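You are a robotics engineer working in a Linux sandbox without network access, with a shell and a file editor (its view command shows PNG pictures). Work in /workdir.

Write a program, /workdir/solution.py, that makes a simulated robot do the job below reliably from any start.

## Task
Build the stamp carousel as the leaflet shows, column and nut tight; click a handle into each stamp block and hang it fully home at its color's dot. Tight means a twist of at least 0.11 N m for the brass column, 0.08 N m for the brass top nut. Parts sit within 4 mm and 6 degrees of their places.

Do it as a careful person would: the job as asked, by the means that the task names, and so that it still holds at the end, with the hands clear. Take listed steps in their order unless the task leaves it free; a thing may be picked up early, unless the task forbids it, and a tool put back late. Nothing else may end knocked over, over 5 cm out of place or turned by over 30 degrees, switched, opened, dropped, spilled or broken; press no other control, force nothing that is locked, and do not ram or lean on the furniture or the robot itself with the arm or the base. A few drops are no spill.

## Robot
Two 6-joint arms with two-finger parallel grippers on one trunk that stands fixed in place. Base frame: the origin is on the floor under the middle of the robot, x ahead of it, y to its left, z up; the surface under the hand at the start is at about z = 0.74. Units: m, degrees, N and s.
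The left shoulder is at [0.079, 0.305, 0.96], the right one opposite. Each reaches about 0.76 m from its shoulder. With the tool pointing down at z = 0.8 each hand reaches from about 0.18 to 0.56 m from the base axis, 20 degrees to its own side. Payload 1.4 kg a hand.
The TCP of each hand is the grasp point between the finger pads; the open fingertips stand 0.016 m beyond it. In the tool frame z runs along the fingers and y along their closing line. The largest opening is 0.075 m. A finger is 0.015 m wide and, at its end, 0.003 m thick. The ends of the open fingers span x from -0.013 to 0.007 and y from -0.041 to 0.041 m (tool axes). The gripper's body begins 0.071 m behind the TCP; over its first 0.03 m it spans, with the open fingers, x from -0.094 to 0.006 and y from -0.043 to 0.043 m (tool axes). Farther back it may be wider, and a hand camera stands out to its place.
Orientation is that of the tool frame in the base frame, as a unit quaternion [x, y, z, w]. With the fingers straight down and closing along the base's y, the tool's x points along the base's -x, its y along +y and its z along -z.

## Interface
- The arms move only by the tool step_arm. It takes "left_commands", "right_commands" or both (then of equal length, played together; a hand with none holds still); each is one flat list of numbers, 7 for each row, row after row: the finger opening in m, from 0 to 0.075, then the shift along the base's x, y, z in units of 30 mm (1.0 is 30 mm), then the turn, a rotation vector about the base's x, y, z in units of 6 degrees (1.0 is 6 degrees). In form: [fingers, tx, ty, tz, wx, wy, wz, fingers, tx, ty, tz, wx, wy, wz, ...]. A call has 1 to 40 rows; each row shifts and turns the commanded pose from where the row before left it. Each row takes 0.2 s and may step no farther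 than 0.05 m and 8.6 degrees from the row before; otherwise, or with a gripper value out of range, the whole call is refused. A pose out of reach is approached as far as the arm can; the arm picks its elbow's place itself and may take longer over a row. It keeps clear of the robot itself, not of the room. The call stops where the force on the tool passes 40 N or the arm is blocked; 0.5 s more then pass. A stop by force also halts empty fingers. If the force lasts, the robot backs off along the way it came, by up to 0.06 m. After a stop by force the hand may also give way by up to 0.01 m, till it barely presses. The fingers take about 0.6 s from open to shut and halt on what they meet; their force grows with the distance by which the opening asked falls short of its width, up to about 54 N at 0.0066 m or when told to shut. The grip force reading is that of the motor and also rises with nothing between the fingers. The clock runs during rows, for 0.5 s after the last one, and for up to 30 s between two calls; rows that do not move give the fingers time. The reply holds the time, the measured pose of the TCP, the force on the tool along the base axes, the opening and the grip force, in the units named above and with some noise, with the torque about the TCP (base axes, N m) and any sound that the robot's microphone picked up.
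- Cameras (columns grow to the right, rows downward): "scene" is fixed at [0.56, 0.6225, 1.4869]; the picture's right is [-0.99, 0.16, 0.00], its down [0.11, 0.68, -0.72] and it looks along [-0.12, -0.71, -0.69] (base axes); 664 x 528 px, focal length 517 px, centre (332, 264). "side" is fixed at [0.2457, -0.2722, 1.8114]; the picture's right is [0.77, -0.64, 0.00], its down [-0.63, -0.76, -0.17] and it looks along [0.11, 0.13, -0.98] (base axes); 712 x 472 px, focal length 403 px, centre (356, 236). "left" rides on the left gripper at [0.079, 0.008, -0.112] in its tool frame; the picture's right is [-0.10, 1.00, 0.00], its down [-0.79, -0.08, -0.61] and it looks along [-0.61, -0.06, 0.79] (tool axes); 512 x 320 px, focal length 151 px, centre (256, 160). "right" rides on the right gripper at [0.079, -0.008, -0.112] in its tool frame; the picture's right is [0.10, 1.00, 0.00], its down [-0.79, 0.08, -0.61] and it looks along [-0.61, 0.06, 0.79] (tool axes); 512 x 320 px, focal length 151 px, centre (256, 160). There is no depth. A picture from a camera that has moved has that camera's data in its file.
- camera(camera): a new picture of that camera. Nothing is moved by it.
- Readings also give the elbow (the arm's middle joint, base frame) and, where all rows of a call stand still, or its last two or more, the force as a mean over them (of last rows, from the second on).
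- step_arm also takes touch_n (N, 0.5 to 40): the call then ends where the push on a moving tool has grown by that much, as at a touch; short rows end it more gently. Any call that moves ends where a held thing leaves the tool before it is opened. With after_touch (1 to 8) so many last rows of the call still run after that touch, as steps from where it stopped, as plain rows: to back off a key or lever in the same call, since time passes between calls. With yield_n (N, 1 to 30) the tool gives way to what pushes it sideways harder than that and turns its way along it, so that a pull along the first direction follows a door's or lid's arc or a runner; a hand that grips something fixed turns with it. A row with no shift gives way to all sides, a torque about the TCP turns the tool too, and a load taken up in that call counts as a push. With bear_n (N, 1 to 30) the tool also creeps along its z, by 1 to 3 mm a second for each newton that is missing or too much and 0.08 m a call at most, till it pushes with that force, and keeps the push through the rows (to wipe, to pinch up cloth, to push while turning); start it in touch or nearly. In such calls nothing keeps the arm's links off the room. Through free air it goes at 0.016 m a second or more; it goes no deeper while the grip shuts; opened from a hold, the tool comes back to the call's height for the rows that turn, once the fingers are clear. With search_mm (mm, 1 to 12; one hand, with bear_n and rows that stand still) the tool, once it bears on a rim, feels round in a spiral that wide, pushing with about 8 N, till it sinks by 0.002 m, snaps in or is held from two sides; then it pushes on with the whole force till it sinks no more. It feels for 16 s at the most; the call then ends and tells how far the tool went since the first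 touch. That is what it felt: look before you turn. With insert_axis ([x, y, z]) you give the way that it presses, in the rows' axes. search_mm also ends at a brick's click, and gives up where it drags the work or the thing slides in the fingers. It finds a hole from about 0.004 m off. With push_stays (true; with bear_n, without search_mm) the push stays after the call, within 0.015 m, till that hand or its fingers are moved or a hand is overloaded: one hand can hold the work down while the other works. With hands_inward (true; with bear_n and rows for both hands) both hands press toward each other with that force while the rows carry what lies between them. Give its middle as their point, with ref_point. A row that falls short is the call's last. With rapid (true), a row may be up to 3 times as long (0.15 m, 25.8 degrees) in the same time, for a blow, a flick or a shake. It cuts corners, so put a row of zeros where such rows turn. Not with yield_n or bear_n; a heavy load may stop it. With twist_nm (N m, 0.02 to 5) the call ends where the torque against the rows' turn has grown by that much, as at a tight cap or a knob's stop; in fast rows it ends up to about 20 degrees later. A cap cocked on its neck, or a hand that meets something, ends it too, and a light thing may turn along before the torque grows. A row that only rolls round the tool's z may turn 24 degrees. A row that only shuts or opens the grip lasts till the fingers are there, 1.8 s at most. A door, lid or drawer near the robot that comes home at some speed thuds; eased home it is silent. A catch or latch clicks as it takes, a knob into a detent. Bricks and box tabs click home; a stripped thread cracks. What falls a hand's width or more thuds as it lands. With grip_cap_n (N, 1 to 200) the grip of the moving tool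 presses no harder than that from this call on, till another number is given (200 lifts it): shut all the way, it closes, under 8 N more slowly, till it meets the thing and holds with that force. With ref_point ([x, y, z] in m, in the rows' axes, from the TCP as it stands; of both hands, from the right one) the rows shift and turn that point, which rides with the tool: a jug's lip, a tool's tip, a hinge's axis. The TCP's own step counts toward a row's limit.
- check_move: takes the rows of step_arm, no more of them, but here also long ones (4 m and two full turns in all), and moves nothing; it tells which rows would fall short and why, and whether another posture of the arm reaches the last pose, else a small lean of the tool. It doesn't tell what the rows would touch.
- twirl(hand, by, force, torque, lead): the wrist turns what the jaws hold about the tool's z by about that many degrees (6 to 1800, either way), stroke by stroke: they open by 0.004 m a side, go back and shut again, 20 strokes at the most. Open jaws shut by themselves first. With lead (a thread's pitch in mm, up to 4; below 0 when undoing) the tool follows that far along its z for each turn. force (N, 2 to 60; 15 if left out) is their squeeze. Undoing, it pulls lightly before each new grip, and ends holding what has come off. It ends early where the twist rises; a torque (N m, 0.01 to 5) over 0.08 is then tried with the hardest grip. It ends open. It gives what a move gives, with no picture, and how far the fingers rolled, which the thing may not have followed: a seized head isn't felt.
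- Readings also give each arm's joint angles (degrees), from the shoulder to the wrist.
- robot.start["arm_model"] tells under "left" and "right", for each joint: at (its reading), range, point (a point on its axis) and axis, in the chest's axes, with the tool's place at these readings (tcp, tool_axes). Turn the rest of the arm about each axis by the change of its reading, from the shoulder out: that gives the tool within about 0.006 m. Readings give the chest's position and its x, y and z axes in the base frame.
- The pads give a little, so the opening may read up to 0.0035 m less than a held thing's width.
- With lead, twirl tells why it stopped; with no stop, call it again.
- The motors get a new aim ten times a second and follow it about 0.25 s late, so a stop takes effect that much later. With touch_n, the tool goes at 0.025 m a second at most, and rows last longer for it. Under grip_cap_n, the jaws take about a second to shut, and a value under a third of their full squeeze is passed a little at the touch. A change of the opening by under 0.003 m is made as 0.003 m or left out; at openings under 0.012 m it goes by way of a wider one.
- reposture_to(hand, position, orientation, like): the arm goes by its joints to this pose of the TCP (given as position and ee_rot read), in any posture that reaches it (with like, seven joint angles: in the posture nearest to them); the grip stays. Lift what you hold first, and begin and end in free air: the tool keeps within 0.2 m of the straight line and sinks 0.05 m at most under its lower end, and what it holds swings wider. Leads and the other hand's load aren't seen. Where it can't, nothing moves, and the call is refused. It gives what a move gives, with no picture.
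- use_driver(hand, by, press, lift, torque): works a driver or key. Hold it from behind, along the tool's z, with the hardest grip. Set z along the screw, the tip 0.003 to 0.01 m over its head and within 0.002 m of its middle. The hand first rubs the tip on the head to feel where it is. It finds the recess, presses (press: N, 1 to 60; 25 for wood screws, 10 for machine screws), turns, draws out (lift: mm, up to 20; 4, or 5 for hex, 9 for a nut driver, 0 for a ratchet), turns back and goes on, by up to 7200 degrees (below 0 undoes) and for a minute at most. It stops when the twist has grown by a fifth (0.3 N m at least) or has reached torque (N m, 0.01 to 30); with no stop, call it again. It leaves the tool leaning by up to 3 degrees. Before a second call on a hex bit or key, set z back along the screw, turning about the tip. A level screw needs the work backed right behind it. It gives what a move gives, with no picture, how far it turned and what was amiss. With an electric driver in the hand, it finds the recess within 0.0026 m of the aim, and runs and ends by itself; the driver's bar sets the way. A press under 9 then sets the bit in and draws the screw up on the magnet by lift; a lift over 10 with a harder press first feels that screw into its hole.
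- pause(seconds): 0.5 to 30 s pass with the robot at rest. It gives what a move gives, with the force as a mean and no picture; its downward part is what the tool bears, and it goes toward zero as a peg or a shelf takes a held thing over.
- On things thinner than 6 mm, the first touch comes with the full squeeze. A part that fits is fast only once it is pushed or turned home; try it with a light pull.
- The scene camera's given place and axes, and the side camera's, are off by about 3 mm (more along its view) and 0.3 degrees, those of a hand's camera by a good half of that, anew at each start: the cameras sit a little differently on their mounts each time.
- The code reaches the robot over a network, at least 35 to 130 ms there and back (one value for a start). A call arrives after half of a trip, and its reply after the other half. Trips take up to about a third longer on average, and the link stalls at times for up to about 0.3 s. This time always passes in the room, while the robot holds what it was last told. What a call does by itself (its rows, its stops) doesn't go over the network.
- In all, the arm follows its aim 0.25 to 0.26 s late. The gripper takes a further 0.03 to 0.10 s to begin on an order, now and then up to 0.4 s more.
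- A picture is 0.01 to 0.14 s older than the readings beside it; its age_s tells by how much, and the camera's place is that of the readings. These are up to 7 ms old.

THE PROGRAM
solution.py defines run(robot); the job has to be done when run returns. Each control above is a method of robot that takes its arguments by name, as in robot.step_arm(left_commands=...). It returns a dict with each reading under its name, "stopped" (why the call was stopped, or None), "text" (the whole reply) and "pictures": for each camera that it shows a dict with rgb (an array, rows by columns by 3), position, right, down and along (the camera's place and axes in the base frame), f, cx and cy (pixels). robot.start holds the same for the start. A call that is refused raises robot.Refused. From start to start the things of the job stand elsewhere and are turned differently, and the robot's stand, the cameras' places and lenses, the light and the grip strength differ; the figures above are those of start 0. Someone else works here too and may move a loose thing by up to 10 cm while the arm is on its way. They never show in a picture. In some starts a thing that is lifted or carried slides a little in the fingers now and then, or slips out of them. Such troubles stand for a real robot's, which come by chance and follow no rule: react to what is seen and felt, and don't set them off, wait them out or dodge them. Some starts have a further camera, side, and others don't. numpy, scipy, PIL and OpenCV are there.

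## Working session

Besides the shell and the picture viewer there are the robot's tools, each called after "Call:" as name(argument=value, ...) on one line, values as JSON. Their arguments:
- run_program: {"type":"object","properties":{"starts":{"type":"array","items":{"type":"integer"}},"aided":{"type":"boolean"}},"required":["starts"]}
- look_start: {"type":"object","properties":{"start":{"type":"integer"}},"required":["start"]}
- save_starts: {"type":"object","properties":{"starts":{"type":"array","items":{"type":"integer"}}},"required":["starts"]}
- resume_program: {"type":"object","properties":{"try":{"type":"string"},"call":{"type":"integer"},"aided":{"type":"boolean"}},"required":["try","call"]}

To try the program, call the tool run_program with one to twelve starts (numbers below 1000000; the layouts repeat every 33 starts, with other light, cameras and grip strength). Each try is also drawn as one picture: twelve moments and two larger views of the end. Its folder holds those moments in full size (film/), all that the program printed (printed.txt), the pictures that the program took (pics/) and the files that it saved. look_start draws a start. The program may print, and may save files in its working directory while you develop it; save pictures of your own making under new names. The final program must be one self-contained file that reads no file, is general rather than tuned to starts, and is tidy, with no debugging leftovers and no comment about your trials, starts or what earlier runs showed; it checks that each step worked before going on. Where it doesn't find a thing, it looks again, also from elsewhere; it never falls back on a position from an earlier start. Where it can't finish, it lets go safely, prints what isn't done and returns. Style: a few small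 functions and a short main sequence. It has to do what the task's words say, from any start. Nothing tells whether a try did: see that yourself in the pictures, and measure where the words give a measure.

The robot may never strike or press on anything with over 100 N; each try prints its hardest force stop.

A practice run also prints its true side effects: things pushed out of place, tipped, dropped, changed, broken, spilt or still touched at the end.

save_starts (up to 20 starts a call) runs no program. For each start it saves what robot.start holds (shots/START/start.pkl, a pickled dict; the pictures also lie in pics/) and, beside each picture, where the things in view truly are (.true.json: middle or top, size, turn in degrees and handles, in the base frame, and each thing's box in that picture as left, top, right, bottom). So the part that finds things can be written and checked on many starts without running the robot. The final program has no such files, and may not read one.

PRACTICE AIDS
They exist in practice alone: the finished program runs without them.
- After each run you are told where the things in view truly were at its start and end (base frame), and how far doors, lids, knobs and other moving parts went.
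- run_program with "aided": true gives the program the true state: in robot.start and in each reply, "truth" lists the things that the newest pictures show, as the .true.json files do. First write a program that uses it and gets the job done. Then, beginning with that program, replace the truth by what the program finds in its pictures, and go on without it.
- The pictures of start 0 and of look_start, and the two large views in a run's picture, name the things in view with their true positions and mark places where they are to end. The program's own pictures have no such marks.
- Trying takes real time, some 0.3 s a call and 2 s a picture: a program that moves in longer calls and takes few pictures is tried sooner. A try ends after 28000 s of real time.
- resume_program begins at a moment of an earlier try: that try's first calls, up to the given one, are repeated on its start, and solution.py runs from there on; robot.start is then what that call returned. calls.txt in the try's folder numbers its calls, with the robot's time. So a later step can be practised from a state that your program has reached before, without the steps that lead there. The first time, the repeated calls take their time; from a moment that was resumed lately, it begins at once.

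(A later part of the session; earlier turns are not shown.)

```bash
cd /workdir; cat src/60_plan.py src/70_skills.py
```

```text
# ---------------------------------------------------------------- choosing holds

ROLLS = spin(np.arange(0, 360, 15))
BACK = frame(-UP * 0.05)        # from where a hand closes in along its fingers
LIFT = UP * 0.04
FROM_ABOVE, ACROSS = (0, 10, 20, 30, 40, 47, 53, -15, -30), (90, 75, 60, 45, 105, 120, -90, -75, -60, -105, -120, -135)

# Where parts are held, in mm: from and to which height, how wide they are there, and the tilts of the hand.
KNOB, NECK, FERRULE = (41, 53, 24.6, FROM_ABOVE + ACROSS), (17, 26, 10, ACROSS), (8.5, 13, 16, ACROSS)
STATIONS = {
    'foot': [(22, 30, 7.2, FROM_ABOVE)], 'wheel': [(8, 22, 26, FROM_ABOVE)], 'nut': [(3, 15, 26, FROM_ABOVE + ACROSS)],
    'block': [(6, 20, 38, FROM_ABOVE + ACROSS)], 'column': [(92, 106, 8, FROM_ABOVE), (30, 44, 17.6, ACROSS)],
    'handle': [KNOB, NECK, FERRULE], 'stamp': [(53, 65, 24.6, FROM_ABOVE + ACROSS), (6, 20, 38, ACROSS)]}


class Hold:
    """A way to hold a part: its axis lies between the pads, tilted from the fingers' direction."""

    def __init__(self, station, tilt, place, margin):
        low, high, self.width = np.array(station[:3]) / 1000
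        self.tilt, self.height, self.opening = tilt, (low + high) / 2, min(self.width + 2 * margin, OPEN)
        self.mount = frame(place) @ pitch(180 + tilt) @ frame(-UP * self.height)
        x, _, z = carry(self.mount, UP * np.linspace(low, high, 9)[:, None]).T
        depth = np.min([0.0175 - z, 0.004 - x, 0.75 * (x + 0.012) + 0.66 * (0.0175 - z)], 0)
        self.cost = 6 * (1 - np.clip(depth / 0.006, 0, 1).mean()) + 40 * norm(place - PAD) + 0.008 / margin


@lru_cache(maxsize=None)
def holds(kind):
    """The holds in which the fingers meet nothing of the part but its station, the best first."""
    found = []
    for station in STATIONS[kind.split()[-1]]:
        margins = (0.008, 0.004) if kind == 'handle' else (0.01,)
        for tilt, x, z, margin in product(station[3], (-0.001, -0.004, -0.008), (0.005, 0.008, 0.011, 0.014), margins):
            hold = Hold(station, tilt, np.array([x, 0, z]), margin)
            if hold.cost < 6.2 and hand(hold.width + 0.002).gap(carry(hold.mount, SHAPES[kind].surface)).min() > 0:
                found.append(hold)
    return sorted(found, key=lambda hold: hold.cost)


class Goal:
    """Poses that a part may take, each at a cost; the way that it comes there from; who may bring it, how tilted."""

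    def __init__(self, poses, way=LIFT, costs=0.0, arms=None, tilt=180):
        self.poses, self.way, self.costs, self.arms, self.tilt = poses, way, costs, arms, tilt


def where(part):
    """The goal of taking a part up from where it is."""
    return Goal(part.pose @ spin(bearing(part.pose[2, :3])) @ ROLLS)


def strain(arm, tools, way):
    """The cost of working at these poses: leaning, or near the end of a joint's range."""
    room = np.min([arm.room(poses) for poses in (tools, tools @ BACK, frame(way) @ tools)], 0)
    lean = angle(axis(tools), -UP)
    askew = angle(-tools[..., :3, 0] * [1, 1, 0], (spot(tools) - arm.chain.root) * [1, 1, 0])
    return np.where(room > 2.5, np.maximum(14 - room, 0) / 8 + (lean / 35) ** 2 + (askew / 120) ** 2, np.inf)


def crowding(gap):
    return np.inf if gap < 0.0012 else max(0.009 - gap, 0) ** 2 / 0.004 ** 2


def cheapest(bounds, extra, limit=np.inf):
    """The least of bounds[i] + extra(i, how much it may be) under a limit, and its i."""
    best = limit, None
    for i in np.argsort(bounds):
        if bounds[i] >= best[0] - 0.2:
            break
        cost = bounds[i] + extra(i, best[0] - bounds[i])
        if cost < best[0]:
            best = cost, i
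    return best if best[1] is not None else (np.inf, None)


def work_clearance(arm, opening, tool, way, cloud):
    poses = np.array([tool, tool @ frame(spot(BACK) / 2), tool @ BACK, frame(way / 2) @ tool, frame(way) @ tool])
    return clearance(arm.rig, hand(opening), poses, cloud[norm(cloud - spot(tool, -0.1)) < 0.27]).min()


def best_tool(arm, mount, opening, goal, cloud, limit=np.inf):
    """The cost and pose of the hand that has a part at its goal in the easiest way."""
    tools = goal.poses @ inverse(mount)
    above = carry(tools, hand(opening).corners)[..., 2].min(-1) > TABLE
    bounds = np.full(len(tools), np.inf)
    if above.any():
        bounds[above] = strain(arm, tools[above], goal.way)
    cost, i = cheapest(bounds + goal.costs, lambda i, _: crowding(work_clearance(arm, opening, tools[i], goal.way, cloud)), limit)
    return cost, None if i is None else tools[i]


def tool_for(arm, part, mount, opening, goal):
    tool = best_tool(arm, mount, opening, goal, others_than(arm.rig, part))[1]
    if tool is None:
        raise Trouble(f'the {arm.name} hand has no room to work with the {part.kind}')
    return tool


def best_hold(arm, part, goals, choice, limit):
    """The cost and hold with which an arm best has a part at all these goals."""
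    choice = [hold for hold in choice if all(abs(hold.tilt) <= goal.tilt for goal in goals)]
    if not choice or any(arm not in (goal.arms or arm.rig.arms) for goal in goals):
        return np.inf, None
    cloud = others_than(arm.rig, part)
    tools = goals[0].poses @ inverse(np.array([hold.mount for hold in choice]))[:, None]
    least = strain(arm, tools, goals[0].way).min(1) + sum(np.min(goal.costs) for goal in goals)

    def extra(i, spare):
        total = -least[i]
        for goal in goals:
            if total < spare:
                total += best_tool(arm, choice[i].mount, choice[i].opening, goal, cloud, spare - total)[0]
        return total
    cost, i = cheapest([hold.cost for hold in choice] + least, extra, limit)
    return cost, None if i is None else choice[i]


def route(rig, part, goal):
    """The cheapest way for a part to its goal: its cost, and the arms with their holds in turn."""
    choice, best = holds(part.kind), (30.0, [])
    for arm in sorted(rig.arms, key=lambda arm: norm(part.middle - arm.chain.root)):
        cost, hold = best_hold(arm, part, [where(part), goal], choice, best[0])
        if hold:
            best = cost, [(arm, hold)]
    low = [hold for hold in choice if hold.height < 0.4 * part.shape.height and abs(hold.tilt) > 55]
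    high = [hold for hold in choice if hold.height > 0.75 * part.shape.height and abs(hold.tilt) < 25]
    for arm in rig.arms if low and high else ():
        first, giving = best_hold(arm, part, [where(part)], low, best[0])
        second, taking = best_hold(arm.other, part, [goal], high, best[0] - first)
        if taking and giving:
            best = first + second, [(arm, giving), (arm.other, taking)]
    return best


def meeting(part, hold):
    """Poses for the hand that holds a part and for the other one to take it over, low above the table."""
    giver, taker, count = part.holder, part.holder.other, 20000
    places = RANDOM.uniform([0.25, -0.3, TABLE + 0.04], [0.6, 0.3, TABLE + 0.22], (count, 3))
    poses = frame(places, Rotation.random(count, random_state=RANDOM).as_matrix()) @ frame(-UP * part.shape.middle)
    gives = poses @ inverse(part.mount)
    takes = poses @ spin(RANDOM.uniform(0, 360, count)) @ inverse(hold.mount)
    risk = 15 * (places[:, 2] - TABLE) + 30 * np.maximum(0.12 - on_map(giver.rig.table.edge, places, 0.0), 0)
    cloud = others_than(giver.rig, part)
    giving = hand(giver.width + 0.02)

    def extra(i, _):
        room = min(work_clearance(giver, giver.width + 0.02, gives[i], 0 * UP, cloud),
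                   work_clearance(taker, hold.opening, takes[i], 0 * UP, cloud),
                   clearance(giver.rig, part.shape, poses[i], cloud))
        between = work_clearance(taker, hold.opening, takes[i], 0 * UP, carry(gives[i], giving.surface))
        return crowding(room / 3) + crowding(between / 1.5)
    i = cheapest(strain(giver, gives, 0 * UP) + strain(taker, takes, 0 * UP) + risk, extra)[1]
    if i is None:
        raise Trouble('the hands find no place to meet')
    return gives[i], takes[i]


def free_places(rig, part, dislike):
    """The goal of resting a part on bare table, at places that are disliked the least."""
    places = GRID[::2, ::2].reshape(-1, 3)
    size = max(part.shape.radius, part.shape.height * 0.7 * (part.shape.rests[0][1] > 0))
    spare = free_room(rig, places, part) - size
    if rig.site is not None and part.kind != 'foot':
        spare = np.minimum(spare, norm(places - rig.site) - SITE_ROOM - 0.01)
    costs = np.where(spare > 0.008, dislike(places) + 40 * np.maximum(0.04 - spare, 0), np.inf)
    best = np.argsort(costs)[RANDOM.integers(0, 1 + RANDOM.integers(0, 250, 240))]
    height, tilt = part.shape.rests[0]
    poses = frame(places[best] + UP * height / 1000) @ spin(RANDOM.uniform(0, 360, 240)) @ pitch(tilt)
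    return Goal(poses @ ROLLS[RANDOM.integers(0, 24, 240)] @ frame(-UP * part.shape.middle), costs=costs[best] - min(costs.min(), 99))


def remoteness(arms, places):
    """How awkward places are for these arms."""
    spans = np.array([norm((places - arm.chain.root)[..., :2]) for arm in arms])
    return (np.maximum(spans - 0.43, 0) ** 2 + np.maximum(0.3 - spans, 0) ** 2).sum(0) / 0.06 ** 2


def detour(rig, part, goal, arms):
    """The cost of getting a part to its goal by way of a place handy for these arms, the route there, and that place."""
    nearer = free_places(rig, part, partial(remoteness, arms))
    (cost, steps), before = route(rig, part, nearer), part.pose
    if not steps:
        return np.inf, [], None
    arm, hold = steps[-1]
    part.pose = tool_for(arm, part, hold.mount, hold.opening, nearer) @ hold.mount
    onward, nearer, part.pose = route(rig, part, goal)[0], where(part), before
    return cost + onward, steps, nearer


# ---------------------------------------------------------------- looking at parts

OUTLOOKS = [([0.31, 0.30, 0.91], (0, 15, 0)), ([0.50, 0.33, 0.90], (35, 22, 0)),
            ([0.50, 0.08, 0.90], (-15, 28, -25)), ([0.33, 0.05, 0.90], (-70, 10, -40))]       # for the left hand


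def look_round(arm, stray):
    """Pictures of the table from several sides, each from up to so far off the usual place."""
    views = []
    for place, (yaw, lean, toward) in OUTLOOKS:
        tool = frame(np.multiply(place, [1, arm.sign, 1]), attitude(yaw * arm.sign, lean, toward * arm.sign))
        q = arm.joints(tool) + stray * RANDOM.uniform(-1, 1, 6) * [1, 0, 0, 0, 1, 3]
        free = [q for q in [raised(arm, q, up) for up in (0, 5, 10, 20)] if path_clearance(arm, [q], obstacles(arm)) > 0.03]
        if free:
            travel(arm, arm.pose(free[0]))
            views.append(arm.look())
    return views


def survey(rig):
    """Looks over the table with all cameras, and searches for the parts that are not where they were."""
    first = rig.table is None
    if first:
        park(rig)
        rig.scene()
    views = [view for arm in rig.arms for view in look_round(arm, 0.0 if first else 0.15)]
    park(rig)
    if first:
        rig.calibration.freeze(views)
    views.append(rig.scene())
    rig.table = rig.table or Table(views)
    for part in [part for part in rig.parts if not part.sure]:
        if not measured(rig, part, views, 0.3 if part.built else 0.6):
            rig.parts.remove(part)
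    for kind in SHAPES:
        count = rig.stock.count(kind) - len(parts(rig, kind))
        rig.parts += search(kind, count, views, rig.table.top, rig.parts) if count else []
    if first:
        rig.table.note_clutter(rig.parts)


def parts(rig, kind):
    return [part for part in rig.parts if part.kind == kind]


def the(rig, kind):
    if not parts(rig, kind):
        raise Trouble(f'the {kind} is not to be seen')
    return parts(rig, kind)[0]


def gripped(part):
    """The freedom of a part between the pads."""
    tool = part.holder.pose()
    shifts, turns = tool[:3, :3].T * [[0.002], [0.001], [0.0012]], tool[:3, :3].T * [[0.008], [0.035], [0.008]]
    return np.block([[shifts, 0 * shifts], [np.cross(turns, part.middle - carry(tool, PAD[None])), turns]])


def measured(rig, part, views, least=0.3):
    """Fits a part's pose to new pictures; tells whether they bear it out.  All that is built moves with what carries it."""
    before, others = part.pose, [other for other in rig.parts if other is not part]
    for view in views if part.holder and part.shape.material == 'brass' else []:
        view.shares['brass'] = cv2.add(view.shares['brass'], view.shares['walnut'])     # it mirrors the hand's shade
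    freedom = gripped(part) if part.holder else np.diag([0.002, 0.002, 0.001, 0, 0, 0.15]) if part.built else resting(part.shape)
    masked, turned = sights(views, sample(part), others), before @ ROLLS
    start = turned[agreement(part.shape, turned, masked).argmax()] if part.shape.dots and part.built else before
    pose, part.score = fit(part.shape, start, masked, freedom)
    if part.score > least:
        part.pose = pose
        for other in others if part.sure else []:
            if other.built:
                other.pose = pose @ inverse(before) @ other.pose
    return part.score > least


def measure(rig, part, views):
    if not measured(rig, part, views, 0.15 if part.holder or part.built else 0.3):
        raise Trouble(f'the {part.kind} is not where it should be')


# ---------------------------------------------------------------- taking parts up and putting them down

WEIGHT = {'foot': 11.5, 'column': 2.1, 'wheel': 1.0, 'nut': 0.8}


def park(rig):
    for arm in rig.arms:
        swing_over(arm, arm.joints(arm.home))


def reach(arm, tool, within=0.001, tip=PAD, step=0.01):
    """Moves straight to a pose and makes sure that the pads, or the tip of an upright load, are there."""
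    arm.line(tool, step)
    if not arm.settle(tool, within, tip, axis(tool) if tip is PAD else UP):
        raise Trouble(f'something is in the way of the {arm.name} hand')


def close(arm, width):
    arm.grip(0)
    if not -0.004 < arm.width - width < 0.002:
        raise Trouble(f'the {arm.name} hand missed its hold')


def grasp(arm, part, hold, tool):
    """Closes the hand on a part, measuring it twice on the way."""
    mount, arm.hold, arm.opening = inverse(tool) @ part.pose, hold, hold.opening
    travel(arm, tool @ BACK)
    measure(arm.rig, part, [eye.look() for eye in (arm, part.holder) if eye])
    reach(arm, part.pose @ inverse(mount) @ frame(spot(BACK) / 2), 0.003)
    measure(arm.rig, part, [eye.look() for eye in (arm, part.holder) if eye])
    reach(arm, part.pose @ inverse(mount), step=0.006)
    close(arm, hold.width)
    part.pass_to(arm)
    across, lengthwise = spot(part.mount, hold.height) * [0, 1, 0], axis(part.mount)
    part.mount = nudged(part.mount, np.r_[-across, rotvec(swing(lengthwise, lengthwise * [1, 0, 1]))], hold.height)


def withdraw(arm):
    """Opens the hand and draws it back along its fingers."""
    arm.press(0 * UP)
    if arm.load:
        arm.load.pass_to(None)
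    arm.grip(arm.hold.opening)
    backs = [arm.pose() @ frame(spot(BACK) * share) for share in (1, 0.7, 0.4, 0)]
    arm.line(next((back for back in backs if arm.room(back) > 0), backs[-1]), 0.01)


def lift(arm):
    lifted = frame(LIFT) @ arm.pose()
    arm.press(UP * WEIGHT.get(arm.load.kind, 0.0))
    arm.line(lifted, 0.008)
    measure(arm.rig, arm.load, [arm.look()])


def pick(arm, part, hold):
    grasp(arm, part, hold, tool_for(arm, part, hold.mount, hold.opening, where(part)))
    lift(arm)


def hand_over(part, hold):
    giver = part.holder
    gives, takes = meeting(part, hold)
    travel(giver, gives)
    grasp(giver.other, part, hold, giver.pose() @ inverse(gives) @ takes)
    withdraw(giver)
    giver.other.press(UP * WEIGHT.get(part.kind, 0.0))


def take(part, steps):
    """Follows a route; returns the arm that then holds the part."""
    if not steps:
        raise Trouble(f'no hand can take the {part.kind} where it belongs')
    pick(steps[0][0], part, steps[0][1])
    if steps[1:]:
        hand_over(part, steps[1][1])
    return part.holder


def ease(arm, goal):
    """What it costs to have the held part at a goal."""
    suits = arm in (goal.arms or arm.rig.arms) and abs(arm.hold.tilt) <= goal.tilt
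    return best_tool(arm, arm.load.mount, arm.hold.opening, goal, others_than(arm.rig, arm.load))[0] if suits else np.inf


def empty_hands(rig):
    for arm in rig.arms:
        if arm.load:
            put(arm, free_places(rig, arm.load, partial(remoteness, [arm])))


def fetch(rig, part, goal):
    """Gets a part into a hand that can bring it to a goal, if need be by way of a handier place."""
    if part.holder and ease(part.holder, goal) < 9:
        return part.holder
    empty_hands(rig)
    cost, steps = route(rig, part, goal)
    if cost > 9:
        detours = [detour(rig, part, goal, arms) for arms in (rig.arms, [rig.left], [rig.right])]
        total, first_steps, nearer = min(detours, key=lambda entry: entry[0])
        if total < cost or first_steps and not steps:
            put(take(part, first_steps), nearer)
            steps = route(rig, part, goal)[1]
    return take(part, steps)


def bring(arm, goal):
    """Carries the held part to where its way to the goal begins; returns the part's pose at the goal."""
    part = arm.load
    tool = tool_for(arm, part, part.mount, arm.hold.opening, goal)
    travel(arm, frame(goal.way) @ tool)
    return tool @ part.mount


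def put(arm, goal):
    """Sets the held part down on the table."""
    part, pose = arm.load, bring(arm, goal)
    measure(arm.rig, part, [arm.look()])
    reach(arm, frame(UP * 0.006) @ pose @ inverse(part.mount), 0.003)
    arm.line(frame(-UP * 0.001) @ pose @ inverse(part.mount), 0.003)
    shift = (part.middle - spot(pose, part.shape.middle)) * [1, 1, 0]
    withdraw(arm)
    part.pose = frame(shift) @ pose
    measure(arm.rig, part, [arm.look()])


def move(rig, part, goal):
    put(fetch(rig, part, goal), goal)


# ---------------------------------------------------------------- fitting parts together

OFFSETS = np.array([[x, y, 0] for x, y in product(np.linspace(-0.006, 0.006, 31), repeat=2)])


def on_top(part, height, **demands):
    """The goal of standing on a part's axis."""
    return Goal(frame(spot(part.pose, height)) @ ROLLS, UP * 0.025, **demands)


def peck(arm, tool, carrying):
    """Sets the held part down from just above a pose of the hand, and presses lightly."""
    if norm(arm.push - carrying):
        arm.follow(arm.straight(frame(UP * 0.002) @ arm.pose()), carrying)
        arm.line(frame(UP * (spot(tool) - spot(arm.pose()) + 0.004)) @ arm.pose(), 0.004)
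    reach(arm, frame(UP * 0.0035) @ tool, 0.0007, spot(arm.load.mount), 0.004)
    arm.line(frame(-UP * 0.002) @ tool, 0.002)
    arm.press(carrying - 4.5 * UP)


def likeliest(landings, sunk, expected):
    """The offset at which a part most likely goes in, after it did or did not at others."""
    near = lambda points: np.exp(-(norm((OFFSETS[:, None] - points)[..., :2]) / 0.0012) ** 4)
    prior = (1 + (norm(OFFSETS - expected) / 0.003) ** 2) ** -3
    return OFFSETS[(near(OFFSETS) @ (prior * np.where(sunk, near(landings) + 0.003, 1 - 0.9 * near(landings)).prod(1))).argmax()]


def seat(arm, base, height, depth):
    """Sets the held part on the peg or hole of a base, trying round about until it sinks in by so much."""
    part, carrying = arm.load, arm.push
    axes = bring(arm, on_top(base, height))[:3, :3]
    for far in (0.011, 0.006):
        view = arm.look()
        if part.kind != 'nut':      # the dark wheel is mirrored in its rim
            measure(arm.rig, part, [view])
        if part.kind != 'wheel':        # it hides what it goes on
            measure(arm.rig, base, [view])
        hole = spot(base.pose, height)
        tool = frame(hole, axes) @ inverse(part.mount)
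        reach(arm, frame(UP * far) @ tool, 0.002, spot(part.mount))
    landings, offset, sight = np.zeros((0, 3)), 0 * UP, (hole - view.eye) / (hole - view.eye)[2] - UP
    for _ in range(24):
        peck(arm, frame(offset) @ tool, carrying)
        landings = np.vstack([landings, spot(part.pose) - hole])
        note('   peck', mm(offset), mm(landings[-1]), arm.force)
        rim = max(landings[:, 2].max(), -0.0025)
        sunk = landings[:, 2] < rim - 0.55 * depth
        if sunk[-1]:
            return
        offset = likeliest(landings, sunk, 0.7 * rim * sight) + UP * rim
    raise Trouble(f'the {part.kind} does not go in')


def upright(centre, yaws):
    """Poses of a hand that points straight down with its pads at a point."""
    return frame(centre) @ spin(yaws) @ frame(-DOWN @ PAD, DOWN)


def roll(arm, start, centre, degrees, step=7, **options):
    """Turns the hand from a pose round the vertical through a point; returns why it stopped short."""
    turns = spin(degrees * eased(int(abs(degrees) / step) + 2))
    return arm.play(arm.rows([arm.joints(tool) for tool in frame(centre) @ turns @ frame(-centre) @ start]), **options)


def stroke_ends(arm, centre):
    """The yaws between which an upright hand can turn clockwise round a point."""
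    yaws = bearing(centre - arm.chain.root) + np.arange(110, -111, -5)
    free = yaws[arm.room(upright(centre, yaws)) > 3]
    if len(free) < 12:
        raise Trouble(f'the {arm.name} hand has no room to turn')
    return free[0], free[-1]


def yaw_of(arm):
    ahead = bearing(spot(arm.pose()) - arm.chain.root)
    return ahead + (bearing(-arm.pose()[:3, 0]) - ahead + 180) % 360 - 180


def tighten(arm, part, base, home, grip, twist):
    """Screws a seated part down to its home height on a base, gripping it at a height, until it resists that twist."""
    rig, centre = arm.rig, spot(base.pose, home + grip)
    first, last = stroke_ends(arm, centre)
    if arm.load:
        roll(arm, arm.pose(), centre, min(last - yaw_of(arm), 0))
        withdraw(arm)
    part.pose, part.built, arm.opening = frame(spot(base.pose, home + 0.004)), True, 0.05
    travel(arm, upright(centre, first) @ frame(spot(BACK) * 0.7))
    measure(rig, base, [arm.look()])
    turned = tight = 0
    for _ in range(18):
        centre = spot(base.pose, home + grip + 0.005 * max(1 - turned / 1440, 0))
        start = upright(centre, first)
        reach(arm, start, 0.0015)
        close(arm, 0.0255)
        stopped = roll(arm, start, centre, -30 if tight else last - first, 1.5 if tight else 6, twist_nm=twist)
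        show(arm, 'stroke %d %d' % (turned, tight))
        arm.grip(0.05)
        turned, tight = turned + first - yaw_of(arm), tight + 1 if stopped else 0
        if tight == 2:
            break
        roll(arm, upright(centre, yaw_of(arm)), centre, first - yaw_of(arm))
    arm.line(arm.pose() @ BACK, 0.01)
    part.pose = frame(spot(base.pose, home))
    if tight < 2:
        raise Trouble(f'the {part.kind} does not get tight')
    part.sure = True
```

```bash
cd /workdir; cat src/80_job.py src/85_main.py dev/fake.py dev/harness.py dev/trace.py dev/lib.py mk.sh
```

```text
# ---------------------------------------------------------------- the job

HOME = 0.056        # from the wheel's axis to a stamp that is home in its slot
SITE_ROOM = 0.125       # kept clear round the carousel's axis


def choose_site(rig):
    """The arm that is to turn the screws, and a place for the carousel where it can do that from straight above."""
    foot = the(rig, 'foot')
    places = np.vstack([spot(foot.pose), GRID[::2, ::2].reshape(-1, 3)])
    edge, gap = on_map(rig.table.edge, places, 0.0), rig.table.gap(places)
    costs = 40 * np.maximum(0.11 - edge, 0) + 30 * np.maximum(0.2 - gap, 0) + 99 * ((edge < 0.07) | (gap < 0.08))
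    costs[0] -= 2
    for part in rig.parts:
        if part is not foot:
            costs += (norm((places - part.middle)[:, :2]) < SITE_ROOM) * (1 if 'block' in part.kind else 3)
    spans = np.array([norm((places - arm.chain.root)[:, :2]) for arm in rig.arms])
    costs = costs + ((spans - 0.38) / 0.04) ** 2 + 99 * (spans > 0.425) + ((spans[::-1] - 0.56) / 0.04) ** 2
    side, index = np.unravel_index(costs.argmin(), costs.shape)
    return rig.arms[side], at_height(places[index], TABLE)


def stand_foot(rig):
    rig.builder, rig.site = choose_site(rig)
    foot = the(rig, 'foot')
    for part in rig.parts:
        if part is not foot and norm((part.middle - rig.site)[:2]) < SITE_ROOM:
            move(rig, part, free_places(rig, part, partial(remoteness, [rig.builder] if 'block' in part.kind else rig.arms)))
    if norm((foot.middle - rig.site)[:2]) > 0.005:
        move(rig, foot, Goal(frame(rig.site) @ ROLLS))
    foot.pose, foot.built, foot.sure = frame(at_height(foot.middle, TABLE)), True, True


def screw_on(rig, kind, base, top, sink, home, grip, twist):
    """Sets a part on the thread that ends at a height over a base, and tightens it."""
    part = the(rig, kind)
    if not part.built:
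        seat(fetch(rig, part, on_top(base, top, arms=[rig.builder], tilt=0)), base, top, sink)
    tighten(rig.builder, part, base, home, grip, twist)


def fit_column(rig):
    screw_on(rig, 'column', the(rig, 'foot'), top=0.03, sink=0.005, home=0.02, grip=0.083, twist=0.15)


def fit_wheel(rig):
    """Threads the wheel on the spindle's tip, from where it slides down once it is let go."""
    wheel, column = the(rig, 'wheel'), the(rig, 'column')
    seat(fetch(rig, wheel, on_top(column, 0.117, tilt=35)), column, 0.117, 0.008)
    arm, yaw = wheel.holder, spin(bearing(wheel.pose[:3, 0]))
    withdraw(arm)
    wheel.pose, wheel.built = frame(spot(column.pose, 0.0845)) @ yaw, True
    wheel.sure = measured(rig, wheel, [arm.look()], 0.5)
    if not wheel.sure:
        wheel.pose, wheel.built = frame(spot(column.pose, 0.108)) @ yaw, False
        raise Trouble('the wheel does not slide down')


def fit_nut(rig):
    screw_on(rig, 'nut', the(rig, 'wheel'), top=0.0325, sink=0.003, home=0.0235, grip=0.0125, twist=0.13)


def join(rig, block, handle):
    """Notes that a block and the handle in the hand have become a stamp."""
    arm, stamp = handle.holder, Part(block.kind.replace('block', 'stamp'), handle.pose @ frame(-UP * 0.012))
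    handle.pass_to(None)
    stamp.pass_to(arm)
    rig.parts = [part for part in rig.parts if part not in (block, handle)] + [stamp]
    rig.stock.remove('handle')
    rig.stock[rig.stock.index(block.kind)] = stamp.kind


def easiest_handle(rig, goal):
    """The cost of bringing a handle to a goal, and that handle."""
    costs = [(ease(handle.holder, goal) - 9 if handle.holder else route(rig, handle, goal)[0], handle)
             for handle in parts(rig, 'handle') or [the(rig, 'handle')]]
    return min(costs, key=lambda entry: entry[0])


def click_handle(colour, rig):
    block = the(rig, f'{colour} block')
    socket = lambda: on_top(block, 0.021, tilt=10)
    cost, handle = easiest_handle(rig, socket())
    if cost > 8 or block.holder or angle(axis(block.pose), UP) > 20:
        move(rig, block, free_places(rig, block, partial(remoteness, rig.arms)))
        cost, handle = easiest_handle(rig, socket())
    arm = fetch(rig, handle, socket())
    seat(arm, block, 0.021, 0.0075)
    rig.heard = ''
    for force in (20, 28):
        arm.press(-force * UP)
        show(arm, 'pressed')
        if 'snap' in rig.heard:
            arm.press(0 * UP)
            return join(rig, block, handle)
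    raise Trouble(f'the handle does not click into the {colour} block')


def slot(wheel, colour, radius, over=0.0):
    """Where a stamp's bottom is in or before its slot, with its knob so far over the wheel."""
    return carry(wheel.pose, [level(SLOT[colour]) * radius + UP * (over - 0.0465)])[0]


def hang_stamp(colour, rig):
    stamp, wheel = the(rig, f'{colour} stamp'), the(rig, 'wheel')
    place = partial(slot, wheel, colour)
    goal = lambda: Goal(frame(place(HOME, 0.005)) @ ROLLS, place(HOME + 0.05) - place(HOME))
    if stamp.holder and spot(stamp.pose)[2] < TABLE + 0.01:
        (lift if ease(stamp.holder, goal()) < 3 else withdraw)(stamp.holder)
    arm = fetch(rig, stamp, goal())
    axes = bring(arm, goal())[:3, :3]
    tool = lambda radius, over: frame(place(radius, over), axes) @ inverse(stamp.mount)
    for radius in (0.09, 0.078):
        views = [arm.look(), rig.scene()]
        measure(rig, stamp, views)
        measure(rig, wheel, views)
        reach(arm, tool(radius, 0.006), 0.0015, spot(stamp.mount, 0.04))
    arm.line(tool(HOME - 0.002, 0.006), 0.003); show(arm, 'in'); note(norm((stamp.middle - wheel.middle)[:2]))
    arm.press(3 * unit(place(0) - place(1))); show(arm, 'pushed'); note(norm((stamp.middle - wheel.middle)[:2]))
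    arm.line(frame(UP * (place(HOME)[2] - spot(stamp.pose)[2])) @ arm.pose(), 0.002); show(arm, 'down'); note(norm((stamp.middle - wheel.middle)[:2]))
    withdraw(arm)
    stamp.pose, stamp.built = frame(place(HOME)), True
    views = [arm.look(), rig.scene()]
    measure(rig, wheel, views)
    measure(rig, stamp, views)
    note('off', 1000 * (spot(stamp.pose) - place(HOME)))
    if norm(spot(stamp.pose) - place(HOME)) > 0.003:
        raise Trouble(f'the {colour} stamp is not home')
    stamp.sure = True


# ---------------------------------------------------------------- the main sequence

def free_hands(rig):
    """After a mishap: eases off, lifts what is still held, and draws empty hands back."""
    for arm in rig.arms:
        arm.press(0 * UP)
        if arm.load and abs(arm.width - arm.hold.width + 0.001) > 0.006:
            arm.load.pass_to(None)
        if arm.load:
            arm.line(frame(LIFT) @ arm.pose(), 0.008)
        elif arm.hold:
            withdraw(arm)


def attempt(rig, step):
    """Carries out a step; after a mishap it looks over the table and tries again."""
    for tries_left in range(3, -1, -1):
        try:
            if tries_left < 3:
                free_hands(rig)
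                survey(rig)
            return step(rig)
        except Trouble as trouble:
            print('trouble:', trouble)
    raise Trouble('it did not work in four tries')


def steps():
    yield 'look over the table', survey
    yield 'stand the foot in a free place', stand_foot
    yield 'screw the column on', fit_column
    yield 'put the wheel on', fit_wheel
    yield 'screw the nut on', fit_nut
    for colour in ('orange', 'red', 'purple', 'blue', 'green', 'yellow'):
        yield f'click a handle into the {colour} block', partial(click_handle, colour)
        yield f'hang the {colour} stamp', partial(hang_stamp, colour)
"""kinematic stand-in: python dev/fake.py N...  (planner + control flow only)"""
exec(open("/workdir/dev/lib.py").read())
import builtins
VERB=os.environ.get('V')
def note(*a):
    if VERB: print(*a)
def show(*a): pass
def mm(v): return str(np.round(np.array(v)*1000,1))
def holdstr(h): return 's%.0f t%d o%.0f c%.1f' % (h.height * 1000, h.tilt, h.opening * 1000, h.cost)
SLACK=SLACK*1e-3; STIFFNESS=STIFFNESS*1e3
class Kin:
    Refused=KeyError
    def __init__(s,start): s.start=start; s.state={k:v for k,v in start.items() if k!='pictures'}; s.t=0; s.n=0; s.strokes=0; s.worst=(1,'')
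    def step_arm(s,**k):
        s.n+=1; stopped=None
        for arm in s.rig.arms:
            if arm.name+'_commands' not in k: continue
            rows=np.reshape(k[arm.name+'_commands'],(-1,7)); T=arm.chain.pose(arm.q); s.t+=0.2*len(rows)+0.6
            for r in rows:
                T=nudged(T,np.r_[r[1:4]*.03,np.radians(r[4:]*6)]); q=arm.chain.solve(T)
                if np.isnan(q).any() or (q<arm.chain.limits[0]).any() or (q>arm.chain.limits[1]).any(): print('   OUT OF RANGE',arm.name,s.step,np.degrees(q).round(0)); break
            if 'twist_nm' in k:
                s.strokes+=1
                if s.strokes>=4: stopped='the torque grew'
            j=np.zeros(7); j[JOINTS]=np.degrees(q); n=arm.name
            s.state.update({n+'_joint angles':j,n+'_position':spot(T),n+'_ee_rot':Rotation.from_matrix(T[:3,:3]).as_quat(),n+'_grip_width':rows[-1,0] if rows[-1,0]>0 else s.w})
        return dict(s.state,stopped=stopped,text='heard: snap')
def look(arm):
    class V: eye=carry(arm.pose(),np.array([[.079,0,-.112]]))[0]
    return V
Arm.look=look; Rig.scene=lambda s:None
def measured(rig,part,views,least=0): return True
def survey(rig): park(rig)
_close=close
def close(arm,w): arm.rig.robot.w=w; _close(arm,w)
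def peck(arm,tool,carrying): arm.line(frame(-UP*0.008)@tool); arm.rig.robot.strokes=0; arm.rig.robot.t+=12
_route=route
def route(rig,part,goal):
    t=time.process_time(); r=_route(rig,part,goal); note('    route',part.kind,part.middle.round(2),'%.1f'%r[0],' | '.join(a.name[0].upper()+' '+holdstr(h) for a,h in r[1]),'%.1fs'%(time.process_time()-t)); COST[id(r[1])]=r[0]; return r
COST={}; _take=take
def take(part,steps):
    OUT.append(part.kind.split()[0][:3]+('S' if 'stamp' in part.kind else '')+':'+''.join(a.name[0].upper() for a,h in steps)+'%.0f'%COST[id(steps)]); return _take(part,steps)
def world(n):
    st=start(n); k=Kin(st); rig=k.rig=Rig(k); rig.calibration.state[:]=0
    if os.path.exists(f'/workdir/tmp/w{n}.pkl') and n!=7:
        d,P=pickle.load(open(f'/workdir/tmp/w{n}.pkl','rb')); rig.table=object.__new__(Table); rig.table.__dict__=d; rig.parts=[Part(k,p) for k,p,s in P]
    else:
        rig.parts=[Part(p.kind,p.pose) for p in tparts(n,[t for t in truth(n) if 'rack' not in t['name']])]
        V=[View(st['pictures'][c]) for c in ('scene','side') if c in st['pictures']]; rig.table=tb=Table(V); tb.bare|=GRID[...,0]<0.6; tb.note_clutter(rig.parts)
    return rig
for n in map(int,sys.argv[1:]):
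    rig=world(n); OUT=[]; t=time.process_time()
    for name,step in steps():
        rig.robot.step=name; note(name)
        try: step(rig)
        except Trouble as e:
            OUT.append(f'**{name}: {e}**')
            if 'stamp' not in name and 'handle' not in name: break
            for a in rig.arms:
                if a.load: a.load.pass_to(None)
    print(n,rig.builder and rig.builder.name[0],np.round(rig.site,2)[:2],'t%.0f'%rig.robot.t,'cpu%.0f'%(time.process_time()-t),*OUT,flush=True)

# ================================================================ development harness
import pickle, time, os, sys, traceback, zlib
np.set_printoptions(precision=4, suppress=True, linewidth=170)
LOG = []
class Spy:
    def __init__(s, robot):
        s.r = robot; s.start = robot.start; s.Refused = robot.Refused; s.last = robot.start; s.n = 0; s.truth = robot.start.get('truth')
        s.file = None if isinstance(robot, Fake) else open('log.pkl', 'wb'); s.keep('start', {}, robot.start)
    def keep(s, *entry):
        if s.file: pickle.dump(entry, s.file); s.file.flush()
    def __getattr__(s, name):
        if name.startswith('_') or name == 'r': raise AttributeError(name)
        def f(**k):
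            r = getattr(s.r, name)(**k); s.n += 1
            if 'left_position' in r: s.last = r
            if r.get('truth'): s.truth = r['truth']
            s.keep(name, k, r); return r
        return f
class Fake:
    Refused = Exception
    def __init__(s, start): s.start = start
def note(*a):
    with open('notes.txt', 'a') as f: print(*a, file=f)
def show(arm, tag=''):
    T = arm.pose(); L = arm.rig.robot.last; h = arm.name
    note(f"#{arm.rig.robot.n} t={L['time_s']:.0f} {tag} {h[0]}", np.round(spot(T)*1000, 1), 'lean %.0f yaw %.0f' % (angle(axis(T), -UP), bearing(-T[:3, 0])), 'F', L[h+'_ft_force'], 'Tz', L[h+'_ft_torque'][2], 'w', L[h+'_grip_width'], (L['stopped'] or '')[:50], arm.rig.heard[-30:])
def truths(rig, name, cams=('scene',)):
    out = []
    for c in cams:
        r = rig.robot.camera(camera=c)
        out += [t for t in r['truth'] if name in t['name'] and t not in out]
    return out
def tshow(rig, name, cams=('scene',)):
    ts = truths(rig, name, cams)
    for t in ts: note('   TRUE', t['name'], t['centre'], 'yaw', t['yaw'], 'tilt', t['tilt'], t['foot_top_z'])
    return ts
def flatten(o, memo):
    """own objects -> plain data"""
    if id(o) in memo: return ('@ref', memo[id(o)])
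    if isinstance(o, Spy): return ('@spy',)
    if isinstance(o, Shape): return ('@shape', [k for k in SHAPES if SHAPES[k] is o][0])
    if type(o).__module__ == __name__ and hasattr(o, '__dict__'):
        k = memo[id(o)] = len(memo)
        return ('@obj', k, type(o).__name__, {a: flatten(v, memo) for a, v in o.__dict__.items()})
    if type(o) in (list, tuple, set): return ('@seq', type(o).__name__, [flatten(v, memo) for v in o])
    if type(o) is dict: return ('@dict', {a: flatten(v, memo) for a, v in o.items()})
    return ('@val', o)
def unflatten(d, memo, spy):
    if d[0] == '@ref': return memo[d[1]]
    if d[0] == '@spy': return spy
    if d[0] == '@shape': return SHAPES[d[1]]
    if d[0] == '@obj':
        o = memo[d[1]] = object.__new__(globals()[d[2]])
        for a, v in d[3].items(): o.__dict__[a] = unflatten(v, memo, spy)
        return o
    if d[0] == '@seq': return {'list': list, 'tuple': tuple, 'set': set}[d[1]](unflatten(v, memo, spy) for v in d[2])
    if d[0] == '@dict': return {a: unflatten(v, memo, spy) for a, v in d[1].items()}
    return d[1]
def checkpoint(rig, name, extra=None):
    open(f'cp_{name}.pkl', 'wb').write(zlib.compress(pickle.dumps((flatten((rig, extra), {}), rig.robot.n, rig.robot.last)), 1)); note('CHECKPOINT', name, 'call', rig.robot.n)
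def restore(robot, path):
    d, n, last = pickle.loads(zlib.decompress(open(path, 'rb').read())); spy = Spy(robot); spy.n = n; spy.last = last
    return unflatten(d, {}, spy)

# ---- tracing
def traced(name, after=None):
    f = globals()[name]
    def g(*a, **k):
        rig = next((x if isinstance(x, Rig) else x.rig if isinstance(x, Arm) else x.holder.rig for x in a if isinstance(x, (Rig, Arm)) or isinstance(x, Part) and x.holder), None)
        t = time.process_time(); head = f"#{rig.robot.n} t={rig.robot.last['time_s']:.0f} {name} " + ' '.join(x.name[0].upper() if isinstance(x, Arm) else x.kind for x in a if isinstance(x, (Arm, Part)))
        if not after: note(head)
        r = f(*a, **k)
        if after: note('  ' + head, after(r, *a, **k), '(%.1fs)' % (time.process_time() - t))
        return r
    globals()[name] = g
def mm(v): return '[' + ' '.join('%.1f' % (x * 1000) for x in v) + ']'
def holdstr(h): return 's%.0f tilt%d at%s o%.0f c%.1f' % (h.height * 1000, h.tilt, mm(spot(h.mount, h.height)[::2]), h.opening * 1000, h.cost)
def nearest_truth(rig, part):
    c = spot(part.pose, part.shape.height / 2); key = part.kind.replace(' block', ' stamp')
    if 'stamp' in part.kind: c = spot(part.pose, 0.0105)
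    ts = [t for t in rig.robot.truth or [] if key in t['name']]
    if not ts: return ''
    t = min(ts, key=lambda t: norm(np.array(t['centre']) - c))
    return 'true-' + mm(c - t['centre']) + ' tilt %.1f/%d' % (angle(axis(part.pose), UP), t['tilt'])
_measured = measured
def measured(rig, part, views, least=0.3):
    t = time.process_time(); before = part.pose; r = _measured(rig, part, views, least); d = part.middle - spot(before, part.shape.middle)
    s = 'sc %.2f d%s r%.1f ' % (part.score, mm(d), np.degrees(norm(rotvec(part.pose @ inverse(before)))))
    if part.holder: s += 'in hand %s a%s ' % (mm(spot(part.mount, part.holder.hold.height)), np.round(axis(part.mount), 2))
    else: s += 'at ' + mm(spot(part.pose)) + ' '
    note(f'  #{rig.robot.n} meas {part.kind}', s + nearest_truth(rig, part), '' if r else 'FAILED'); return r
traced('route', lambda r, *a: 'cost %.1f ' % r[0] + ' | '.join(arm.name[0].upper() + ' ' + holdstr(h) for arm, h in r[1]))
for _n in ('pick', 'hand_over', 'put', 'seat', 'survey', 'move'): traced(_n)
def snap(rig, name):
    checkpoint(rig, name)
def run(robot):
    try: experiment(robot)
    except Exception: traceback.print_exc(limit=-3, file=sys.stdout); note(traceback.format_exc())
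import os,sys,time,glob; os.environ['OMP_NUM_THREADS']='1'; os.environ['OPENBLAS_NUM_THREADS']='1'
sys.path.insert(0,'/workdir/dev')
from common import *
import common
for f in sorted(glob.glob('/workdir/src/[0-8]*.py'))+['/workdir/dev/harness.py']: exec(compile(open(f).read(),f,'exec'))
cv2.setNumThreads(1)
np.set_printoptions(precision=3,suppress=True,linewidth=190)
SURVEYED=(2,4,7,10,12,15,19,21,23,27,29,31)
def views(name):
    """calibrated survey views"""
    out=[]
    for d in pickle.load(open(f'/workdir/tmp/{name}.pkl','rb')):
        v=View(dict(rgb=d['rgb'],position=d['eye'],right=d['axes'][:,0],down=d['axes'][:,1],along=d['axes'][:,2],f=d['f'],cx=d['centre'][0]+.5,cy=d['centre'][1]+.5))
        v.rgb,v.hand,v.call=d['rgb'],d['hand'],d['call']
        if 'tool' in d:
            v.tool=frame(*d['tool']); v.width=d['width']
            for pc in hand(v.width).pieces: v.cover(v.clear,carry(v.tool,pc))
            v.clear=cv2.erode(v.clear,np.ones((3,3)))
        out.append(v)
    return out
def readlog(run):
    f=open(f'/workdir/runs/{run}/log.pkl','rb')
    while True:
        try: yield pickle.load(f)
        except EOFError: return
def inview(v,c,m=15):
    u=v.project(np.array(c,float)); return np.all(np.abs(u-v.centre)<v.centre-m) and (np.array(c)-v.eye)@v.axes[:,2]>0.02
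def tparts(n,T=None):
    out=[]
    for t in truth(n) if T is None else T:
        k=[k for k in SHAPES if 'stamp' not in k and k in t['name'].replace('stamp block','block')][0]; S=SHAPES[k]; c=np.array(t['centre']); ti=np.radians(t['tilt'])
        a=UP*np.cos(ti)+level(t['yaw'])*np.sin(ti)*(-1 if k=='handle' else 1)
        R=swing(UP,a) if t['tilt']>2 else turn(UP*np.radians(t['yaw']))
        out.append(Part(k,frame(c-a*S.height/2,R))); out[-1].t=t
    return out
def crop(v,part,half=None,n=200,poses=None,rgb=None):
    """zoomed picture round a part with its outline"""
    c=spot(part.pose,part.shape.height/2); half=half or 0.65*max(part.shape.height,2*part.shape.radius)+0.008
    u=v.project(c); h=half*v.f/((c-v.eye)@v.axes[:,2]); s=n/2/h
    M=np.array([[s,0,n/2-s*u[0]],[0,s,n/2-s*u[1]]]); im=cv2.warpAffine(gam(v.rgb if rgb is None else rgb),M,(n,n),flags=cv2.INTER_CUBIC)
    for pose,col in poses or [(part.pose,(0,255,0))]:
        P=carry(pose,part.shape.edges(carry(inverse(pose),v.eye[None])[0])[0])
        for x in v.project(P)@M[:,:2].T+M[:,2]:
            if 0<=x[0]<n-.5 and 0<=x[1]<n-.5: im[int(round(x[1])),int(round(x[0]))]=col
    return im
def label(im,t): cv2.putText(im,t,(2,11),0,0.38,(255,255,0)); return im
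def replay(run,cp,upto,off=0):
    """rig from a checkpoint, with the readings of a later call; returns rig and that call's log entries"""
    d,n,last=pickle.loads(zlib.decompress(open(f'/workdir/runs/{cp}','rb').read()))
    class R:
        Refused=Exception
        def camera(s,camera): return s.next
    r=R(); r.start=last; r.n=n; r.last=last; r.truth=None
    rig,_=unflatten(d,{},r); out={}
    for i,(nm,k,x) in enumerate(readlog(run)):
        j=i+off
        if j<=n: continue
        if j>upto: break
        if nm=='camera':
            r.next=x; r.truth=x.get('truth'); v=rig.scene() if k['camera']=='scene' else getattr(rig,k['camera']).look(); v.rgb=x['pictures'][k['camera']]['rgb']; out[j]=v
        else:
            r.last=x
            for a in rig.arms: a.read(x)
    return rig,out
#!/bin/bash
# mk.sh experiment-file
cd /workdir; cat src/[0-8]*.py dev/harness.py dev/trace.py "$1" > solution.py; python -c "import ast;ast.parse(open('solution.py').read())"
```

View /workdir/start0/pics/000_scene.png

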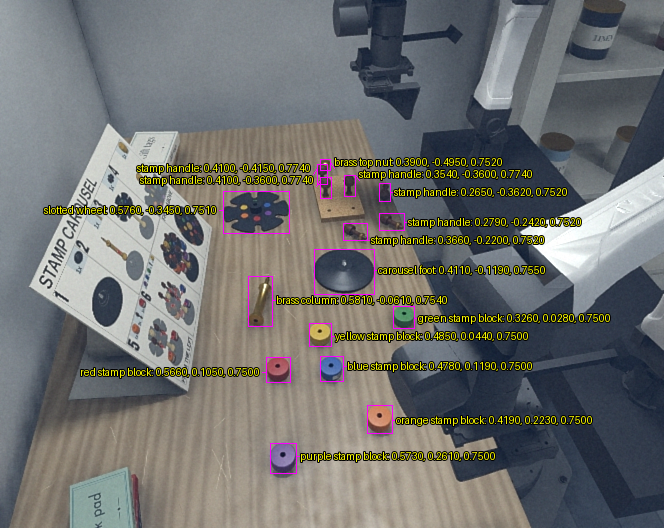

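```bash
cd /workdir; cat dev/e13.py; ls runs | tail -30; ls shots | head -50 | tr '\n' ' '; ls tmp | tr '\n' ' '; tail -n 5 tmp/f0.txt tmp/f1.txt | cut -c1-260
```

```text
def experiment(robot):
    rig=Rig(Spy(robot)); T=robot.start['truth']
    for a in rig.arms: hop(a,[0.19,0.3*a.sign,0.96],attitude(0))
    rig.scene()
    for a in rig.arms:
        s=a.sign
        for p,R in (([0.31,0.3*s,0.91],attitude(0,15,0)),([0.50,0.33*s,0.9],attitude(35*s,22,0)),([0.50,0.08*s,0.9],attitude(-15*s,28,-25*s)),([0.33,0.05*s,0.9],attitude(-70*s,10,-40*s))):
            hop(a,p,R); v=a.look(); note('cal',a.name,v.placed,a.fix*[1000,1000,1000,57,57,57])
        hop(a,[0.22,0.33*a.sign,0.94],attitude(0))
    rig.scene(); checkpoint(rig,'cal')
    for name in ('nut','column','wheel','foot','handle','yellow','orange'):
        ts=[t for t in rig.robot.truth if name in t['name']]
        for t in ts[:2]:
            c=np.array(t['centre']); a=min(rig.arms,key=lambda a:norm(c-[0.06,0.3*a.sign,0])); az=bearing(c-[0.06,0.3*a.sign,0])
            for lean in (0,15,30,45):
                R=attitude(az,lean,az); p=c-R[:,2]*0.075+UP*0.02
                if seed(a,p,R) is not None and seed(a,at_height(p,0.86),R) is not None: break
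            else: continue
            a.opening=0.05; hop(a,p,R); a.look()
            if abs(p[1])<0.15: hop(a,[0.25,0.33*a.sign,0.94],attitude(0))
010_start0
011_start0
012_start0
013_start0
014_start0
015_start0
016_start0
017_start0
018_start0
019_start10
019_start12
019_start15
019_start19
019_start2
019_start21
019_start23
019_start27
019_start29
019_start31
019_start4
019_start7
020_start0
021_start0
022_start0
023_start0
023_start4
023_start7
024_start0
025_start0
026_start0
0 1 10 11 12 13 14 15 16 17 18 19 2 20 21 22 23 24 25 26 27 28 29 3 30 31 32 33 34 35 36 37 38 39 4 5 6 7 8 9 a.png b.png calls.png col.pkl d1.png d1_a.png d1_b.png f0.txt f1.txt fz.png leaf.png m1.png reg.pkl s10.pkl s12.pkl s15.pkl s19.pkl s2.pkl s21.pkl s23.pkl s27.pkl s29.pkl s31.pkl s4.pkl s7.pkl views0.pkl w10.pkl w12.pkl w15.pkl w19.pkl w2.pkl w21.pkl w23.pkl w27.pkl w29.pkl w31.pkl w4.pkl w7.pkl ==> tmp/f0.txt <==
8 l [0.41 0.17] t957 cpu77 foo:R5 col:RL2 whe:R2 whe:L2 nut:R3 nut:L3 han:RL3 oraS:L3 red:L5 han:R1 redS:L3 pur:L4 han:R1 purS:L3 han:RL3 bluS:L3 han:RL3 greS:L3 yel:L3 han:RL4 yelS:L3
10 l [0.45 0.15] t872 cpu76 foo:L4 col:RL3 whe:R2 whe:L2 nut:R3 nut:L4 han:L1 oraS:L3 han:L1 redS:L3 han:L1 purS:L3 han:RL2 bluS:L3 han:RL3 greS:L3 yel:L3 han:LR4 yelS:L4
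12 l [0.41 0.14] t975 cpu72 blu:L1 foo:R6 col:RL2 whe:R3 nut:R5 nut:L3 han:RL2 oraS:L3 red:L8 han:R1 redS:L3 pur:L7 han:RL2 purS:L3 han:RL2 bluS:L3 gre:R3 han:RL3 greS:L3 han:RL5 yelS:L4
14 r [ 0.41 -0.13] t933 cpu90 foo:R4 col:R19 col:LR8 whe:R6 whe:R2 nut:R4 han:RL3 oraS:L5 red:L4 han:R1 redS:R3 han:RL3 purS:L7 han:R1 bluS:R3 han:RL4 greS:R3 yel:R2 han:R3 han:RL2 yelS:R3
16 l [0.41 0.16] t29 cpu4 foo:L4 col:30 **screw the column on: no hand can take the column where it belongs**

==> tmp/f1.txt <==
17 l [0.39 0.14] t972 cpu67 blu:L2 foo:L4 col:RL7 whe:R3 nut:R4 nut:L3 han:RL2 oraS:L3 han:RL2 redS:L3 pur:L4 han:LR2 purS:L3 han:RL2 bluS:L3 han:RL3 greS:L3 yel:L4 han:RL4 yelS:L3
19 l [0.37 0.19] t952 cpu84 foo:R5 col:RL3 whe:R4 nut:R3 nut:L3 han:RL2 oraS:L3 red:L3 han:RL2 redS:L3 pur:L5 han:RL3 purS:L3 han:RL3 bluS:L3 han:RL4 greS:L3 yel:R4 han:RL7 yelS:L3
21 r [ 0.41 -0.12] t28 cpu3 foo:R4 col:30 **screw the column on: no hand can take the column where it belongs**
23 l [0.41 0.14] t967 cpu63 gre:L1 foo:R4 col:RL5 whe:R3 nut:R3 nut:L3 han:RL3 oraS:L3 red:L5 han:R1 redS:L3 pur:L8 han:LR2 purS:L3 han:RL3 bluS:L4 han:RL3 greS:L3 han:RL4 yelS:L4
25 l [0.43 0.13] t926 cpu63 yel:L2 gre:L2 foo:L5 col:RL3 whe:R3 nut:L4 han:RL2 oraS:L3 han:RL4 redS:L4 han:RL3 purS:L4 han:RL3 bluS:L3 gre:L1 han:R1 greS:L3 yel:L2 han:R1 yelS:L3
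```

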